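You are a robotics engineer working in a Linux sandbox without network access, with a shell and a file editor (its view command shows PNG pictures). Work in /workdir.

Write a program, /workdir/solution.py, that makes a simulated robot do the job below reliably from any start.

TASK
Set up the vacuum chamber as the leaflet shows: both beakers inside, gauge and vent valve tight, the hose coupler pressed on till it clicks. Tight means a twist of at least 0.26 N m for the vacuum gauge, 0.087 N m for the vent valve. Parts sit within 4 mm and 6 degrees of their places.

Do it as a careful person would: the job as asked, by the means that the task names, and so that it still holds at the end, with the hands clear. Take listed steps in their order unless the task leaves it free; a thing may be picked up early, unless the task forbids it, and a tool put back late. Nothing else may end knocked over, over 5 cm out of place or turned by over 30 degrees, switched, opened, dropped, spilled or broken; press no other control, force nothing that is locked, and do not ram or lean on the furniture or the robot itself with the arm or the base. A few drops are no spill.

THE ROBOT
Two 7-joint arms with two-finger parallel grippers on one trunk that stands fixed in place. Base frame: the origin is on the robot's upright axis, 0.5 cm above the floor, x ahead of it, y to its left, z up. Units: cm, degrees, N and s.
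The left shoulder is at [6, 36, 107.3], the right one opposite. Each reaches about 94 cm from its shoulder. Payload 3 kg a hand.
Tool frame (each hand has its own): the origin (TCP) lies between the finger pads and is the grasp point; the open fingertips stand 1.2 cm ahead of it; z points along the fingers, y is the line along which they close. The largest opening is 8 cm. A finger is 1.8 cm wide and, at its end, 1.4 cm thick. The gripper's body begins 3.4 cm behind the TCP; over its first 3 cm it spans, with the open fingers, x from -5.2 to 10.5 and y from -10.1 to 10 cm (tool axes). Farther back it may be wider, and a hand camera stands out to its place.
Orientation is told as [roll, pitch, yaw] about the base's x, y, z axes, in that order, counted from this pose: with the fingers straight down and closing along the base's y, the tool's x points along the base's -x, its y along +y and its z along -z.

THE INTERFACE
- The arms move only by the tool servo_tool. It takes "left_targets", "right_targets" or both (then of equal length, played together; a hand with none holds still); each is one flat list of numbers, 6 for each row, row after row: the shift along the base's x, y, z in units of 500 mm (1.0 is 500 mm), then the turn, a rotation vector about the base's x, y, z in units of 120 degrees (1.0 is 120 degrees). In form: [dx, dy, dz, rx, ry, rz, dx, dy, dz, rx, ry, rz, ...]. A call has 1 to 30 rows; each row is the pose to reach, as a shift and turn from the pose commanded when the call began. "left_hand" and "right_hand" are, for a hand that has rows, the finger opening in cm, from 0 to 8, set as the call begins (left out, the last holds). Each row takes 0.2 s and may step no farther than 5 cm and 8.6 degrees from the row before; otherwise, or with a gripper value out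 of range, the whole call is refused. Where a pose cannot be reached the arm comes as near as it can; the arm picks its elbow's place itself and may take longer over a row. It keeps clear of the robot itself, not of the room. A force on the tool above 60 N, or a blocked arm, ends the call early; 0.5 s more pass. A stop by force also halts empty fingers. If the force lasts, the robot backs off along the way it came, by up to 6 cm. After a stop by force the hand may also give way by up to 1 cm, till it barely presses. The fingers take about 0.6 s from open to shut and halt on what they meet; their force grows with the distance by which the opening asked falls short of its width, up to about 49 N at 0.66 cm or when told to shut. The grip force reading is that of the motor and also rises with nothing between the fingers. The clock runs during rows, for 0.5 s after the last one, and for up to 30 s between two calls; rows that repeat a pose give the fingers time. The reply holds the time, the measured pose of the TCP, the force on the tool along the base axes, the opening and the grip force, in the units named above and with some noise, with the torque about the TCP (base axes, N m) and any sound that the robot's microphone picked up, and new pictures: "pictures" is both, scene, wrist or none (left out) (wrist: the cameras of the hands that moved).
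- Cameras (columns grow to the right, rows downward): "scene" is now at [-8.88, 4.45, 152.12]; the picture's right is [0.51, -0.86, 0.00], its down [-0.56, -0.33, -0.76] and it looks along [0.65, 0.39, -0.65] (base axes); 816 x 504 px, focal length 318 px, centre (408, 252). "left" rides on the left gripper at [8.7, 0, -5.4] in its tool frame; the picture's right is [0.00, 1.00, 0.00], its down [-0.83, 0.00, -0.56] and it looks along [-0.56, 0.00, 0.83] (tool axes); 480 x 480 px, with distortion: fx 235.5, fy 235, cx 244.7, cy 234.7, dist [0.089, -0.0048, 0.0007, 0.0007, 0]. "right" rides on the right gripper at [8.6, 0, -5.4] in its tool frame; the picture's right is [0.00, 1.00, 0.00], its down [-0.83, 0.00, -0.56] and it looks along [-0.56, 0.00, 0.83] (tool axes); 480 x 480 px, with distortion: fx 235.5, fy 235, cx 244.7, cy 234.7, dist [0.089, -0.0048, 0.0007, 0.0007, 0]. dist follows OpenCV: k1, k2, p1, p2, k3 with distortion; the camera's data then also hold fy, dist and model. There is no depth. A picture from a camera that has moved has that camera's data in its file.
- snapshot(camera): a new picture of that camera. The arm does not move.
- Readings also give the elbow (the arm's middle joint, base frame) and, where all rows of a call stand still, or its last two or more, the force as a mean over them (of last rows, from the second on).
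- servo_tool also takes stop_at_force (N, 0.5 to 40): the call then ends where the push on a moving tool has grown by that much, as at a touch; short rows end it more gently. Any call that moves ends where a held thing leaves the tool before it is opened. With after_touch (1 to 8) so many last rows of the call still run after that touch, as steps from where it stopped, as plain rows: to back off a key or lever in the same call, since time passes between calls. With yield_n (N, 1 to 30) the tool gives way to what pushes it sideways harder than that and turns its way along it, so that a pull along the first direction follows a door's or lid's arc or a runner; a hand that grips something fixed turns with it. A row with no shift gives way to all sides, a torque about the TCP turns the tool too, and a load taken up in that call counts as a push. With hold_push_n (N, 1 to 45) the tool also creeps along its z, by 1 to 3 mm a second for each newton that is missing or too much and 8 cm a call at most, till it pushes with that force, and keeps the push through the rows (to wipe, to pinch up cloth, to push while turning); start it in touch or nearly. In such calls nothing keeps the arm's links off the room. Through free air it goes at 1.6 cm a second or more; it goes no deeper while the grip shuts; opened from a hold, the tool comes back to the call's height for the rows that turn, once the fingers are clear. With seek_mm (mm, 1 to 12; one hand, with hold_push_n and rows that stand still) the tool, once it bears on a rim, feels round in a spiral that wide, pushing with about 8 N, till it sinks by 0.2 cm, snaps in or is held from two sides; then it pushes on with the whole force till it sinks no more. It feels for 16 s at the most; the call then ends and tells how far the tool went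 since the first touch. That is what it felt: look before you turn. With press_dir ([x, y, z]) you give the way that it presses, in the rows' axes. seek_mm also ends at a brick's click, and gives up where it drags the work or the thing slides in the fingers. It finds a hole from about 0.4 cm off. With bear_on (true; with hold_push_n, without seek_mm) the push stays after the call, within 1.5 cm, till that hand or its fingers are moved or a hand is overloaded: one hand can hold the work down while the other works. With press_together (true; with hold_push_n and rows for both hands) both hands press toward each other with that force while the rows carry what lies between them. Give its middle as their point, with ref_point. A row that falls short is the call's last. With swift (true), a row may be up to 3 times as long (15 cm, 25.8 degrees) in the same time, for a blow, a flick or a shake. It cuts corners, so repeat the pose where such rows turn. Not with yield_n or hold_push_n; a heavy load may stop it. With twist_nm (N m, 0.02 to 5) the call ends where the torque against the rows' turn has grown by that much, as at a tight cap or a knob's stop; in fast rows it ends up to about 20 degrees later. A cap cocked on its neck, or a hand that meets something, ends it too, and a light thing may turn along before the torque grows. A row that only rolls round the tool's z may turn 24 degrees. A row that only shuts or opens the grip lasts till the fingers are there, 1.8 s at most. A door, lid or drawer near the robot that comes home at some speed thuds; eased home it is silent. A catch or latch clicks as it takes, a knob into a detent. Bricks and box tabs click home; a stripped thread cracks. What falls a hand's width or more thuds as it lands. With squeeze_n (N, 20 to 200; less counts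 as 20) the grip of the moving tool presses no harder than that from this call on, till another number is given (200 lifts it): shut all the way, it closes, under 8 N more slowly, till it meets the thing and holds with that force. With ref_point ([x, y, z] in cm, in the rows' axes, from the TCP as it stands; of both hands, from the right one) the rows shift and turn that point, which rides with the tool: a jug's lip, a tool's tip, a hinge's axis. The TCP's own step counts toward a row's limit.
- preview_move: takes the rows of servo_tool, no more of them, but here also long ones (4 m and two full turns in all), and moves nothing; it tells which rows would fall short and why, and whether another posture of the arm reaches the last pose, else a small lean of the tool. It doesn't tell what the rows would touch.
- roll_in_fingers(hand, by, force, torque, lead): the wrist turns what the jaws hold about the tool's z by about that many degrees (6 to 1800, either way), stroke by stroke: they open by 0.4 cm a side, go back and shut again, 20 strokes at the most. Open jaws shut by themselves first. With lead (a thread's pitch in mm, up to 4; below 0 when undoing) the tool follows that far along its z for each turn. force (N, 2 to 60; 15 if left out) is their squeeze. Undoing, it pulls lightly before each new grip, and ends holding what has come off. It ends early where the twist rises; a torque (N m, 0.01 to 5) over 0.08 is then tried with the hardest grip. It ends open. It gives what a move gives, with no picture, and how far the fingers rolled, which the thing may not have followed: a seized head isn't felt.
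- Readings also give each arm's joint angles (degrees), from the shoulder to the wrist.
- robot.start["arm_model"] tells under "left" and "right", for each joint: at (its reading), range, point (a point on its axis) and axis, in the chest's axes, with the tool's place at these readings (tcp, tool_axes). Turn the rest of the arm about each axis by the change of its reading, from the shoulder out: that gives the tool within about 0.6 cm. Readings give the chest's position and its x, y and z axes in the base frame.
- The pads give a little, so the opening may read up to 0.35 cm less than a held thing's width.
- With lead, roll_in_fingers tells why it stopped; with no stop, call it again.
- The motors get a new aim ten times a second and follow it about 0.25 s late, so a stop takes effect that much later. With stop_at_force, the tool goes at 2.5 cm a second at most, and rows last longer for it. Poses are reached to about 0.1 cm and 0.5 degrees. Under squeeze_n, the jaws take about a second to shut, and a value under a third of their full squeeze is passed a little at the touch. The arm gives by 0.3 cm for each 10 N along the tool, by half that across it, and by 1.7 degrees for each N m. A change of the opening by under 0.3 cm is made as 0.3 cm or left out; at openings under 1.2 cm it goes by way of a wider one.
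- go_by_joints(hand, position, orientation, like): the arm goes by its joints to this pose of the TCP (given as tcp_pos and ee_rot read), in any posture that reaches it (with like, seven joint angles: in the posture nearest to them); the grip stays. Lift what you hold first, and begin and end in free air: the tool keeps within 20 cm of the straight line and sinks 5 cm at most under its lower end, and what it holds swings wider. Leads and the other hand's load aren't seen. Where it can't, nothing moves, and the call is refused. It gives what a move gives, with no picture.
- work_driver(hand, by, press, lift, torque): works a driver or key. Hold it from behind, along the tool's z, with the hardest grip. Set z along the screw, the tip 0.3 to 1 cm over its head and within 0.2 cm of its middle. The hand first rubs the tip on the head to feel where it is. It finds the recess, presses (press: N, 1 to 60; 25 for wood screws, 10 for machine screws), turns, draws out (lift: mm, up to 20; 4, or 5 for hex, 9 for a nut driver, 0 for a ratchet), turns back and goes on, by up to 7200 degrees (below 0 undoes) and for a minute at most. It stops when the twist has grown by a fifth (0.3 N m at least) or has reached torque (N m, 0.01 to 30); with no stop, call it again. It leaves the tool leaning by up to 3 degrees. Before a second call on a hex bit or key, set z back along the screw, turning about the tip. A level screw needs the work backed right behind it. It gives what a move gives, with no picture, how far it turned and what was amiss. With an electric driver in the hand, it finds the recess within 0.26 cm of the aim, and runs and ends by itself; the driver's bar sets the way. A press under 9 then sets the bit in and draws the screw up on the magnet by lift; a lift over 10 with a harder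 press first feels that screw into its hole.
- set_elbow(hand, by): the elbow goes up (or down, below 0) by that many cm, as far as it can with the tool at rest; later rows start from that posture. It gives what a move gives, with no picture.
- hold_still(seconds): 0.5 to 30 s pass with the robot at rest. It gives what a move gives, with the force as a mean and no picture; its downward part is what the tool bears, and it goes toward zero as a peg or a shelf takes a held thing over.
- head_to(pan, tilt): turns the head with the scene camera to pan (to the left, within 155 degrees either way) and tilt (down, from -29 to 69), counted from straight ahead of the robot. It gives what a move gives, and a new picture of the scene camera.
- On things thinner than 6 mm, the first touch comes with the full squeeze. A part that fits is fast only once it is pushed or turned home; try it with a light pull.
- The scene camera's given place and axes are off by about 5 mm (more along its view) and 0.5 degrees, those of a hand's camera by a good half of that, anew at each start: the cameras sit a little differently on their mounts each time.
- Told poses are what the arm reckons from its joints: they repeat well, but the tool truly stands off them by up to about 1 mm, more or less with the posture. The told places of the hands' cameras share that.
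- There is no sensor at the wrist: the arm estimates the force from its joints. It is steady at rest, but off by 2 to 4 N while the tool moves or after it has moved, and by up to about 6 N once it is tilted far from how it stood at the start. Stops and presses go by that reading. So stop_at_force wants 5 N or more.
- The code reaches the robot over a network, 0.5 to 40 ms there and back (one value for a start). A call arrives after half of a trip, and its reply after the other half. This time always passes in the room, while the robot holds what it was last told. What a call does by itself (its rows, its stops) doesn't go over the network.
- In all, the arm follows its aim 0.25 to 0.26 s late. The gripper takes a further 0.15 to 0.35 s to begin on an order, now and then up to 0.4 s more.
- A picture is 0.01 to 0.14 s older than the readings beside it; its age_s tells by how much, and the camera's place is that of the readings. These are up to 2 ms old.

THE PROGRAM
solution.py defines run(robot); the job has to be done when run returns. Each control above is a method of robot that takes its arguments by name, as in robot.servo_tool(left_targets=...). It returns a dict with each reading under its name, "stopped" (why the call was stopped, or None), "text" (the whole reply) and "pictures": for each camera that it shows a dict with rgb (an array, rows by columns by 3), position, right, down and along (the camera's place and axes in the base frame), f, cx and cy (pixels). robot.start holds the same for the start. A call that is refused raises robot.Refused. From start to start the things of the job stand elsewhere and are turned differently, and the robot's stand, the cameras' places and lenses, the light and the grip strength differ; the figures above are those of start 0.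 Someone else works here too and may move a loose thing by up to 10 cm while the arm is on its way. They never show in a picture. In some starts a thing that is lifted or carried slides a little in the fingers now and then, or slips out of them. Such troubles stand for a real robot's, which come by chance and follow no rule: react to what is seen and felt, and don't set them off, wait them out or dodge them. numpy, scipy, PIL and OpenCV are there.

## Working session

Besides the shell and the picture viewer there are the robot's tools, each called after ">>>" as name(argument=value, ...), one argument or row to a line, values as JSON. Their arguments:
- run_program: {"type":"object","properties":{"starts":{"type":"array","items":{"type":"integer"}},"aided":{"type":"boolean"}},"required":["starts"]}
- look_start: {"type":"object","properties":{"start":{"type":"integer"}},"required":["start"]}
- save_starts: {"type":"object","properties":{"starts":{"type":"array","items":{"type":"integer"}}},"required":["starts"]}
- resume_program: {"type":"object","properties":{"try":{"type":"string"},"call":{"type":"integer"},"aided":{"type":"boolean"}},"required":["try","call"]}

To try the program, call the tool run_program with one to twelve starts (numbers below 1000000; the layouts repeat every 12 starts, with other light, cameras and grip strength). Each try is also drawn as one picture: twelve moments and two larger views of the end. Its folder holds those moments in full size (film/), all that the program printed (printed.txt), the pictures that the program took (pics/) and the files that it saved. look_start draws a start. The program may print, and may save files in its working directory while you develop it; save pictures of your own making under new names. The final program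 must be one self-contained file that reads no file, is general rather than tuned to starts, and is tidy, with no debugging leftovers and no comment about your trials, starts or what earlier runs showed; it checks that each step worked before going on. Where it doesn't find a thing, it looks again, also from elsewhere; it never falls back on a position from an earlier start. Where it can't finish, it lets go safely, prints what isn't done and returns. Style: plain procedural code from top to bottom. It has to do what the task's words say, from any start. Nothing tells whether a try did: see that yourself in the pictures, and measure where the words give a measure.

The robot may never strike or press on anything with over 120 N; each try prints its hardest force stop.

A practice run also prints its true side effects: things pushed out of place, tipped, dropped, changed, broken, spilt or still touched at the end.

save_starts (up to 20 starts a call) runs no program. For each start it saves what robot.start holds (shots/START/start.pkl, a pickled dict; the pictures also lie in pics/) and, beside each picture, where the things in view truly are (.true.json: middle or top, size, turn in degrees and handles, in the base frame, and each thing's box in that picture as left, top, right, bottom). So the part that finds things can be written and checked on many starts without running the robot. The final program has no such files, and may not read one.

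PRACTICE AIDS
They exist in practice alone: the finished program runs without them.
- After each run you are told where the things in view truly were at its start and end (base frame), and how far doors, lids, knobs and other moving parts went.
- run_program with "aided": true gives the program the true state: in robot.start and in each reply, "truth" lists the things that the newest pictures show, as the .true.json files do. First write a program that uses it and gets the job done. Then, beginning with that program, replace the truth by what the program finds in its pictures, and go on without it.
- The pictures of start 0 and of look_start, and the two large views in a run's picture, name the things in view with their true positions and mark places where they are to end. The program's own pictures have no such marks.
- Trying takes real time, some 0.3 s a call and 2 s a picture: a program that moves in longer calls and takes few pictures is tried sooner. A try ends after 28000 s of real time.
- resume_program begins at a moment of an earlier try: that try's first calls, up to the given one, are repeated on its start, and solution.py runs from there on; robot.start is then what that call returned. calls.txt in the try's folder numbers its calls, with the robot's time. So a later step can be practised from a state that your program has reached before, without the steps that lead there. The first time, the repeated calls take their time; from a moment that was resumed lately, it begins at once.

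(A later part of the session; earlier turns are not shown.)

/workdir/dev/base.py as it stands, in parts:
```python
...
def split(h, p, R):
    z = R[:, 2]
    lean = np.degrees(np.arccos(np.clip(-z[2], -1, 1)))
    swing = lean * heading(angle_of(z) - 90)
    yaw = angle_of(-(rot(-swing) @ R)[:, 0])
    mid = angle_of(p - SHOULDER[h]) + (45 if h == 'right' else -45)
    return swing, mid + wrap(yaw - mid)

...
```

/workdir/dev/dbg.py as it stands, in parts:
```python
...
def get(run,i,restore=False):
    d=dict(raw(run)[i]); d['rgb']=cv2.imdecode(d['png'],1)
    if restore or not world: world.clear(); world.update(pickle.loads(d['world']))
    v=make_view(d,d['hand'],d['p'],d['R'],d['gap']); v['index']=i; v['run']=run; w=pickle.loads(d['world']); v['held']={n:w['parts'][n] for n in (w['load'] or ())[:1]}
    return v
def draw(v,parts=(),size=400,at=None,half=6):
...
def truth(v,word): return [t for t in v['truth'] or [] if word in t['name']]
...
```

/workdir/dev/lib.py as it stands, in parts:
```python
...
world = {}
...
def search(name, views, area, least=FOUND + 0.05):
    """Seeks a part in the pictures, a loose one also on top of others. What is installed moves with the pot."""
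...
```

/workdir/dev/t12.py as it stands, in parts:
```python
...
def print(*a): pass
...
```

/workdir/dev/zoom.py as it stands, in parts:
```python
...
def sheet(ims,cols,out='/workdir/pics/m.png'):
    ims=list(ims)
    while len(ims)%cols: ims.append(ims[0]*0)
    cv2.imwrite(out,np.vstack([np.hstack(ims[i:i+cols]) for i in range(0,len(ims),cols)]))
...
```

>>> run_program(
  starts=[96,97,98,101,104,105,107,110],
  aided=true,
)

```text
start 96: the program ran to its end; ended at 503 s after 197 calls; force stops 0; side effects: none; picture: runs/029_start96/film.png
truly, at the start (base frame, cm): vacuum pot middle [78.8, 37.1, 78.7], turned 113.0 degrees; cup carrier middle [56.3, 40.8, 78.0], turned 91.0 degrees; silicone beaker middle [67.0, 54.8, 77.5], turned -79.0 degrees; silicone beaker middle [75.3, 60.6, 77.5], turned 159.0 degrees; rim gasket middle [52.8, 68.3, 74.3], turned 10.0 degrees; chamber lid middle [65.8, 10.9, 76.5], turned -72.0 degrees; vacuum gauge middle [60.4, -15.2, 74.6], turned -43.0 degrees; vent valve middle [59.1, -5.9, 75.0], turned -41.0 degrees; hose coupler middle [72.4, -17.8, 77.5], turned -85.0 degrees; fittings holder middle [71.2, -11.1, 75.3], turned -85.0 degrees
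truly, at the end (base frame, cm): vacuum pot middle [78.4, 37.0, 78.7], turned 113.0 degrees; cup carrier middle [78.1, 37.1, 78.5], turned 90.0 degrees; silicone beaker middle [78.3, 41.6, 78.5], turned -81.0 degrees; silicone beaker middle [84.0, 36.4, 78.5], turned 140.0 degrees; rim gasket middle [52.8, 68.3, 74.3], turned 10.0 degrees; chamber lid middle [65.8, 10.9, 76.5], turned -72.0 degrees; vacuum gauge middle [60.4, -15.2, 74.6], turned -43.0 degrees; vent valve middle [59.1, -5.9, 75.0], turned -41.0 degrees; hose coupler middle [72.4, -17.8, 77.5], turned -85.0 degrees
Trying again: practice drop second beaker
Trying again: there is no way to take the second beaker
Trying again: there is no way to take the second beaker
Trying again: there is no way to take the second beaker
Trying again: there is no way to take the second beaker
Trying again: the fingers did not close on the second beaker
Stopped: the fingers did not close on the second beaker. Not done: second beaker, gasket, lid, gauge, valve, coupler
cpu 75 s, real 483 s, 62 pictures

start 97: the program ran to its end; ended at 601 s after 236 calls; force stops 0; side effects: none; picture: runs/029_start97/film.png
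truly, at the start (base frame, cm): vacuum pot middle [87.6, 8.5, 78.7], turned -82.0 degrees; cup carrier middle [64.9, 11.3, 78.0], turned 13.0 degrees; silicone beaker middle [74.2, 27.2, 77.5], turned -54.0 degrees; silicone beaker middle [81.8, 44.0, 77.5], turned 178.0 degrees; rim gasket middle [65.8, 42.9, 74.3], turned -78.0 degrees; chamber lid middle [70.3, -8.5, 76.5], turned -83.0 degrees; vacuum gauge middle [77.9, -39.8, 74.6], turned -21.0 degrees; vent valve middle [65.9, -24.5, 75.0], turned 81.0 degrees; hose coupler middle [76.5, -34.2, 77.5], turned -87.0 degrees; fittings holder middle [75.6, -27.4, 75.3], turned -87.0 degrees
truly, at the end (base frame, cm): vacuum pot middle [67.1, 13.3, 78.7], turned -79.0 degrees; cup carrier middle [66.9, 13.4, 78.5], turned -87.0 degrees; silicone beaker middle [66.1, 62.0, 77.5], turned -38.0 degrees; silicone beaker middle [71.5, 13.6, 76.7], turned -180.0 degrees; rim gasket middle [65.8, 42.9, 74.3], turned -78.0 degrees; chamber lid middle [69.4, -6.9, 76.5], turned -60.0 degrees; vacuum gauge middle [77.9, -39.8, 74.6], turned -21.0 degrees; vent valve middle [65.9, -24.5, 75.0], turned 81.0 degrees; hose coupler middle [76.5, -34.2, 77.5], turned -87.0 degrees
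Trying again: the carrier slipped out of the fingers
Trying again: practice drop first beaker
Stopped: practice drop first beaker. Not done: first beaker, second beaker, gasket, lid, gauge, valve, coupler
cpu 62 s, real 583 s, 62 pictures

start 98: the program ran to its end; ended at 612 s after 246 calls; force stops 0; side effects: none; picture: runs/029_start98/film.png
truly, at the start (base frame, cm): vacuum pot middle [86.8, 5.8, 79.6], turned -93.0 degrees; cup carrier middle [61.1, 15.4, 78.9], turned -173.0 degrees; silicone beaker middle [78.5, 22.0, 78.4], turned -22.0 degrees; silicone beaker middle [69.7, 35.7, 78.4], turned 14.0 degrees; rim gasket middle [65.7, 50.4, 75.2], turned 99.0 degrees; chamber lid middle [70.1, -10.8, 77.4], turned -79.0 degrees; vacuum gauge middle [66.0, -28.0, 75.5], turned 12.0 degrees; vent valve middle [79.0, -47.4, 75.9], turned 80.0 degrees; hose coupler middle [78.1, -36.4, 78.4], turned -71.0 degrees; fittings holder middle [75.7, -30.1, 76.2], turned -73.0 degrees
truly, at the end (base frame, cm): vacuum pot middle [67.2, 11.0, 79.6], turned -96.0 degrees; cup carrier middle [67.1, 11.0, 79.4], turned 91.0 degrees; silicone beaker middle [67.3, 6.4, 79.4], turned 9.0 degrees; silicone beaker middle [67.2, 15.5, 79.4], turned 15.0 degrees; rim gasket middle [69.8, 18.0, 81.9], turned 110.0 degrees; chamber lid middle [70.1, -10.8, 77.4], turned -79.0 degrees; vacuum gauge middle [66.0, -28.0, 75.5], turned 12.0 degrees; vent valve middle [79.0, -47.4, 75.9], turned 80.0 degrees; hose coupler middle [78.1, -36.4, 78.4], turned -71.0 degrees
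Trying again: practice drop gasket
Stopped: the gasket was not found. Not done: gasket, lid, gauge, valve, coupler
cpu 63 s, real 563 s, 80 pictures

start 101: the program ran to its end; ended at 630 s after 248 calls; force stops 0; side effects: none; picture: runs/029_start101/film.png
truly, at the start (base frame, cm): vacuum pot middle [86.5, 2.0, 79.3], turned -77.0 degrees; cup carrier middle [65.3, 15.0, 78.6], turned -97.0 degrees; silicone beaker middle [60.4, 28.9, 78.1], turned -101.0 degrees; silicone beaker middle [82.1, 18.1, 78.1], turned 33.0 degrees; rim gasket middle [60.8, 45.4, 74.9], turned 76.0 degrees; chamber lid middle [65.4, -11.2, 77.1], turned -92.0 degrees; vacuum gauge middle [54.5, -24.5, 75.2], turned 148.0 degrees; vent valve middle [57.6, -45.6, 75.6], turned 16.0 degrees; hose coupler middle [66.0, -41.8, 78.1], turned -96.0 degrees; fittings holder middle [66.2, -35.0, 75.9], turned -96.0 degrees
truly, at the end (base frame, cm): vacuum pot middle [65.3, 11.2, 79.3], turned -75.0 degrees; cup carrier middle [65.1, 11.3, 79.1], turned 91.0 degrees; silicone beaker middle [63.8, 19.3, 88.6], turned -116.0 degrees; silicone beaker middle [65.2, 6.7, 79.1], turned -40.0 degrees; rim gasket middle [60.8, 45.4, 74.9], turned 76.0 degrees; chamber lid middle [65.4, -11.2, 77.1], turned -92.0 degrees; vacuum gauge middle [54.5, -24.5, 75.2], turned 148.0 degrees; vent valve middle [57.6, -45.6, 75.6], turned 16.0 degrees; hose coupler middle [66.0, -41.8, 78.1], turned -96.0 degrees
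Trying again: practice drop first beaker
Trying again: practice drop second beaker
Stopped: the second beaker was not found. Not done: second beaker, gasket, lid, gauge, valve, coupler
cpu 70 s, real 564 s, 80 pictures

start 104: the program ran to its end; ended at 621 s after 251 calls; force stops 0; side effects: none; picture: runs/029_start104/film.png
truly, at the start (base frame, cm): vacuum pot middle [85.2, 28.2, 78.5], turned 14.0 degrees; cup carrier middle [63.6, 29.8, 77.8], turned -96.0 degrees; silicone beaker middle [89.3, 46.2, 77.3], turned -96.0 degrees; silicone beaker middle [81.5, 49.7, 77.3], turned -174.0 degrees; rim gasket middle [64.3, 55.9, 74.1], turned 109.0 degrees; chamber lid middle [75.0, 2.5, 76.3], turned -84.0 degrees; vacuum gauge middle [58.1, -22.7, 74.4], turned 4.0 degrees; vent valve middle [60.1, -14.1, 74.8], turned 29.0 degrees; hose coupler middle [70.9, -27.4, 77.3], turned -88.0 degrees; fittings holder middle [70.1, -20.6, 75.1], turned -88.0 degrees
truly, at the end (base frame, cm): vacuum pot middle [66.2, 22.1, 78.5], turned 14.0 degrees; cup carrier middle [65.9, 22.0, 78.3], turned -90.0 degrees; silicone beaker middle [65.9, 26.6, 78.3], turned -156.0 degrees; silicone beaker middle [65.9, 17.4, 78.3], turned 126.0 degrees; rim gasket middle [63.8, 30.3, 80.6], turned 101.0 degrees; chamber lid middle [75.0, 2.5, 76.3], turned -84.0 degrees; vacuum gauge middle [58.1, -22.7, 74.4], turned 4.0 degrees; vent valve middle [60.1, -14.1, 74.8], turned 29.0 degrees; hose coupler middle [70.9, -27.4, 77.3], turned -88.0 degrees
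Trying again: practice drop gasket
Stopped: the gasket was not found. Not done: gasket, lid, gauge, valve, coupler
cpu 69 s, real 570 s, 79 pictures

start 105: the program ran to its end; ended at 407 s after 147 calls; force stops 0; side effects: none; picture: runs/029_start105/film.png
truly, at the start (base frame, cm): vacuum pot middle [84.6, -2.1, 78.3], turned -87.0 degrees; cup carrier middle [64.8, 15.4, 77.6], turned -98.0 degrees; silicone beaker middle [62.3, 1.0, 77.1], turned 105.0 degrees; silicone beaker middle [81.7, 14.1, 77.1], turned 118.0 degrees; rim gasket middle [79.9, 36.5, 73.9], turned 97.0 degrees; chamber lid middle [61.6, -17.1, 76.1], turned -94.0 degrees; vacuum gauge middle [53.4, -32.2, 74.2], turned -14.0 degrees; vent valve middle [61.7, -54.4, 74.6], turned 85.0 degrees; hose coupler middle [59.7, -47.6, 77.1], turned -100.0 degrees; fittings holder middle [60.3, -40.8, 74.9], turned -100.0 degrees; vacuum hose middle [87.6, -37.8, 74.3]
truly, at the end (base frame, cm): vacuum pot middle [76.2, -0.2, 78.3], turned -88.0 degrees; cup carrier middle [76.0, -0.3, 78.1], turned -80.0 degrees; silicone beaker middle [62.3, 1.0, 77.1], turned 105.0 degrees; silicone beaker middle [81.7, 14.1, 77.1], turned 118.0 degrees; rim gasket middle [79.9, 36.5, 73.9], turned 97.0 degrees; chamber lid middle [61.6, -17.1, 76.1], turned -94.0 degrees; vacuum gauge middle [53.4, -32.2, 74.2], turned -14.0 degrees; vent valve middle [61.7, -54.4, 74.6], turned 85.0 degrees; hose coupler middle [59.7, -47.6, 77.1], turned -100.0 degrees; fittings holder middle [60.3, -40.8, 74.9], turned -100.0 degrees
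Trying again: practice drop carrier
Stopped: the carrier was not found. Not done: carrier, first beaker, second beaker, gasket, lid, gauge, valve, coupler
cpu 63 s, real 380 s, 54 pictures

start 107: the program ran to its end; ended at 479 s after 192 calls; force stops 0; side effects: none; picture: runs/029_start107/film.png
truly, at the start (base frame, cm): vacuum pot middle [85.6, 8.5, 80.0], turned 179.0 degrees; cup carrier middle [60.6, 22.8, 79.3], turned 80.0 degrees; silicone beaker middle [84.0, 55.3, 78.8], turned -88.0 degrees; silicone beaker middle [83.6, 26.3, 78.8], turned -115.0 degrees; rim gasket middle [61.4, 53.7, 75.6], turned 115.0 degrees; chamber lid middle [64.4, -2.5, 77.8], turned -86.0 degrees; vacuum gauge middle [75.2, -41.3, 75.9], turned -124.0 degrees; vent valve middle [58.5, -29.0, 76.3], turned -48.0 degrees; hose coupler middle [68.5, -37.1, 78.8], turned -82.0 degrees; fittings holder middle [67.0, -30.4, 76.6], turned -82.0 degrees
truly, at the end (base frame, cm): vacuum pot middle [77.9, 13.0, 80.0], turned -174.0 degrees; cup carrier middle [77.6, 12.8, 79.8], turned 99.0 degrees; silicone beaker middle [84.0, 55.3, 78.8], turned -88.0 degrees; silicone beaker middle [81.1, 14.5, 78.0], turned -17.0 degrees; rim gasket middle [61.4, 53.7, 75.6], turned 115.0 degrees; chamber lid middle [64.4, -2.5, 77.8], turned -86.0 degrees; vacuum gauge middle [75.2, -41.3, 75.9], turned -124.0 degrees; vent valve middle [58.5, -29.0, 76.3], turned -48.0 degrees; hose coupler middle [68.5, -37.1, 78.8], turned -82.0 degrees
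Trying again: practice drop first beaker
Trying again: the first beaker slipped out of the fingers
Trying again: there is no way to take the first beaker
Trying again: there is no way to take the first beaker
Trying again: there is no way to take the first beaker
Trying again: there is no way to take the first beaker
Stopped: there is no way to take the first beaker. Not done: first beaker, second beaker, gasket, lid, gauge, valve, coupler
cpu 59 s, real 447 s, 62 pictures

start 110: the program ran to its end; ended at 705 s after 289 calls; force stops 0; side effects: none; picture: runs/029_start110/film.png
truly, at the start (base frame, cm): vacuum pot middle [86.8, 5.8, 79.6], turned -93.0 degrees; cup carrier middle [61.1, 15.4, 78.9], turned -173.0 degrees; silicone beaker middle [78.5, 22.0, 78.4], turned -22.0 degrees; silicone beaker middle [69.7, 35.7, 78.4], turned 14.0 degrees; rim gasket middle [65.7, 50.4, 75.2], turned 99.0 degrees; chamber lid middle [70.1, -10.8, 77.4], turned -79.0 degrees; vacuum gauge middle [66.0, -28.0, 75.5], turned 12.0 degrees; vent valve middle [79.0, -47.4, 75.9], turned 80.0 degrees; hose coupler middle [78.1, -36.4, 78.4], turned -71.0 degrees; fittings holder middle [75.7, -30.1, 76.2], turned -73.0 degrees
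truly, at the end (base frame, cm): vacuum pot middle [67.1, 10.9, 79.6], turned -96.0 degrees; cup carrier middle [67.4, 10.7, 79.4], turned 90.0 degrees; silicone beaker middle [67.4, 15.2, 79.4], turned 41.0 degrees; silicone beaker middle [67.4, 6.1, 79.4], turned -76.0 degrees; rim gasket middle [68.8, 17.2, 82.1], turned 114.0 degrees; chamber lid middle [70.1, -10.8, 77.4], turned -79.0 degrees; vacuum gauge middle [66.0, -28.0, 75.5], turned 12.0 degrees; vent valve middle [79.0, -47.4, 75.9], turned 80.0 degrees; hose coupler middle [78.1, -36.4, 78.4], turned -71.0 degrees
Trying again: practice drop first beaker
Trying again: practice drop second beaker
Trying again: practice drop gasket
Stopped: the gasket was not found. Not done: gasket, lid, gauge, valve, coupler
cpu 71 s, real 629 s, 90 pictures
```

```bash
cd /workdir/dev; cat > after.py <<'EOF'
# after.py RUN: the two pictures after the last practice drop of each start
from dbg import *
import re
ims=[]
for d in sorted(glob.glob('../runs/%s_start*'%sys.argv[1])):
    s=d.split('start')[1]
    if len(sys.argv)>2 and s not in sys.argv[2:]: continue
    L=open(d+'/log.txt').read().split('\n'); I=[i for i,l in enumerate(L) if 'PRACTICE DROP' in l]
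    if not I: continue
    name=re.search(r'DROP (.*) \[',L[I[-1]]).group(1)
    l=[l for l in L[I[-1]:] if 'refit' in l and name in l]
    if not l: continue
    idx=eval(re.search(r'v(\[.*?\])',l[0]).group(1))
    for i in idx[:2]:
        v=get(sys.argv[1]+':'+s,i,True); ims.append(draw(v,[],330,world['parts']['pot']['p']+8*Z,17))
    print(s,name,idx,[(np.round(t['centre']-world['parts']['pot']['p'],1),t['tilt']) for t in truth(v,name.split()[-1])])
sheet(ims,4)
EOF
python3 after.py 029; ./lg 029 97 | sed -n '/place_part first/,$p' | grep "first_in\|RAISED\|put_aside [a-z]\|make_room\|slide_pot $" | cut -c1-170
```

```text
101 second beaker [48, 49] [(array([-1.5,  8. , 14.5]), 0), (array([-0.1, -4.6,  5. ]), 0)]
104 gasket [47, 48] [(array([-2.3,  8.2,  7.3]), 47)]
105 carrier [22, 23] [(array([-0.2, -0.1,  5. ]), 0)]
107 first beaker [29, 30] [(array([ 7.3, 41.6,  4. ]), 0), (array([5.7, 0.4, 5. ]), 0)]
110 gasket [58, 59] [(array([1.6, 6.4, 7.7]), 51)]
96 second beaker [31, 32] [(array([-0.2,  4.5,  5.1]), 0), (array([ 5.6, -0.8,  5.1]), 0)]
97 first beaker [34, 35] [(array([ 7.2, 13.8,  4. ]), 0), (array([4.5, 0.2, 3.2]), 87)]
98 gasket [48, 49] [(array([2.6, 7. , 7.5]), 49)]
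 80 221 slide_pot 
 84 227 first_in_reach -> left pot w0.5 o2.7 [79.4 10.75 82.42] yaw -104 lean 0 => [58.82 15.1 82.42] yaw -104 lean 0 cost 1.6/5.0 of 12
 102 280 first_in_reach -> left first beaker w5.2 o7.4 [81.69 44.07 80.64] yaw -90 lean 0 => [67.21 8.89 81.52] yaw -89 lean 0 cost 0.8/2.3 of 12
 110 304 place_part RAISED practice drop first beaker
 121 328 first_in_reach -> None of 0
 121 328 put_aside first beaker
 121 328 first_in_reach -> None of 0
 121 328 make_room first beaker
 121 328 make_room -> None
 125 336 first_in_reach -> None of 0
 125 336 put_aside first beaker
 125 336 first_in_reach -> None of 0
 125 336 make_room first beaker
 129 346 put_aside second beaker
 129 346 first_in_reach -> left second beaker w5.2 o7.4 [74.06 27.27 80.64] yaw -105 lean 0 => [66. 62. 80.62] yaw -89 lean 0 cost 0.8/2.6 of 12
 145 381 make_room -> None
 149 390 first_in_reach -> None of 0
 149 390 put_aside first beaker
 149 390 first_in_reach -> None of 0
 149 390 make_room first beaker
 154 406 put_aside lid
 154 406 first_in_reach -> right lid w2.4 o4.6 [70.31 -8.42 76.62] yaw 96 lean 0 => [76.86 -5.34 76.62] yaw 150 lean 0 cost 0.6/15.3 of 15
 169 444 make_room -> None
 175 462 first_in_reach -> None of 0
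 175 462 put_aside first beaker
 175 462 first_in_reach -> None of 0
 175 462 make_room first beaker
 180 476 put_aside lid
 180 476 first_in_reach -> right lid w2.4 o4.6 [76.84 -5.3 76.62] yaw 149 lean 0 => [69.34 -6.86 76.62] yaw 119 lean 0 cost 1.4/22.3 of 11
 196 515 make_room -> None
 202 530 first_in_reach -> None of 0
 202 530 put_aside first beaker
 202 530 first_in_reach -> None of 0
 202 530 make_room first beaker
 208 550 put_aside lid
 209 554 first_in_reach -> right lid w2.4 o4.6 [69.32 -6.82 76.62] yaw 119 lean 0 => [69.34 -6.86 76.62] yaw 120 lean 0 cost 0.6/21.4 of 10
 224 592 make_room -> None
```

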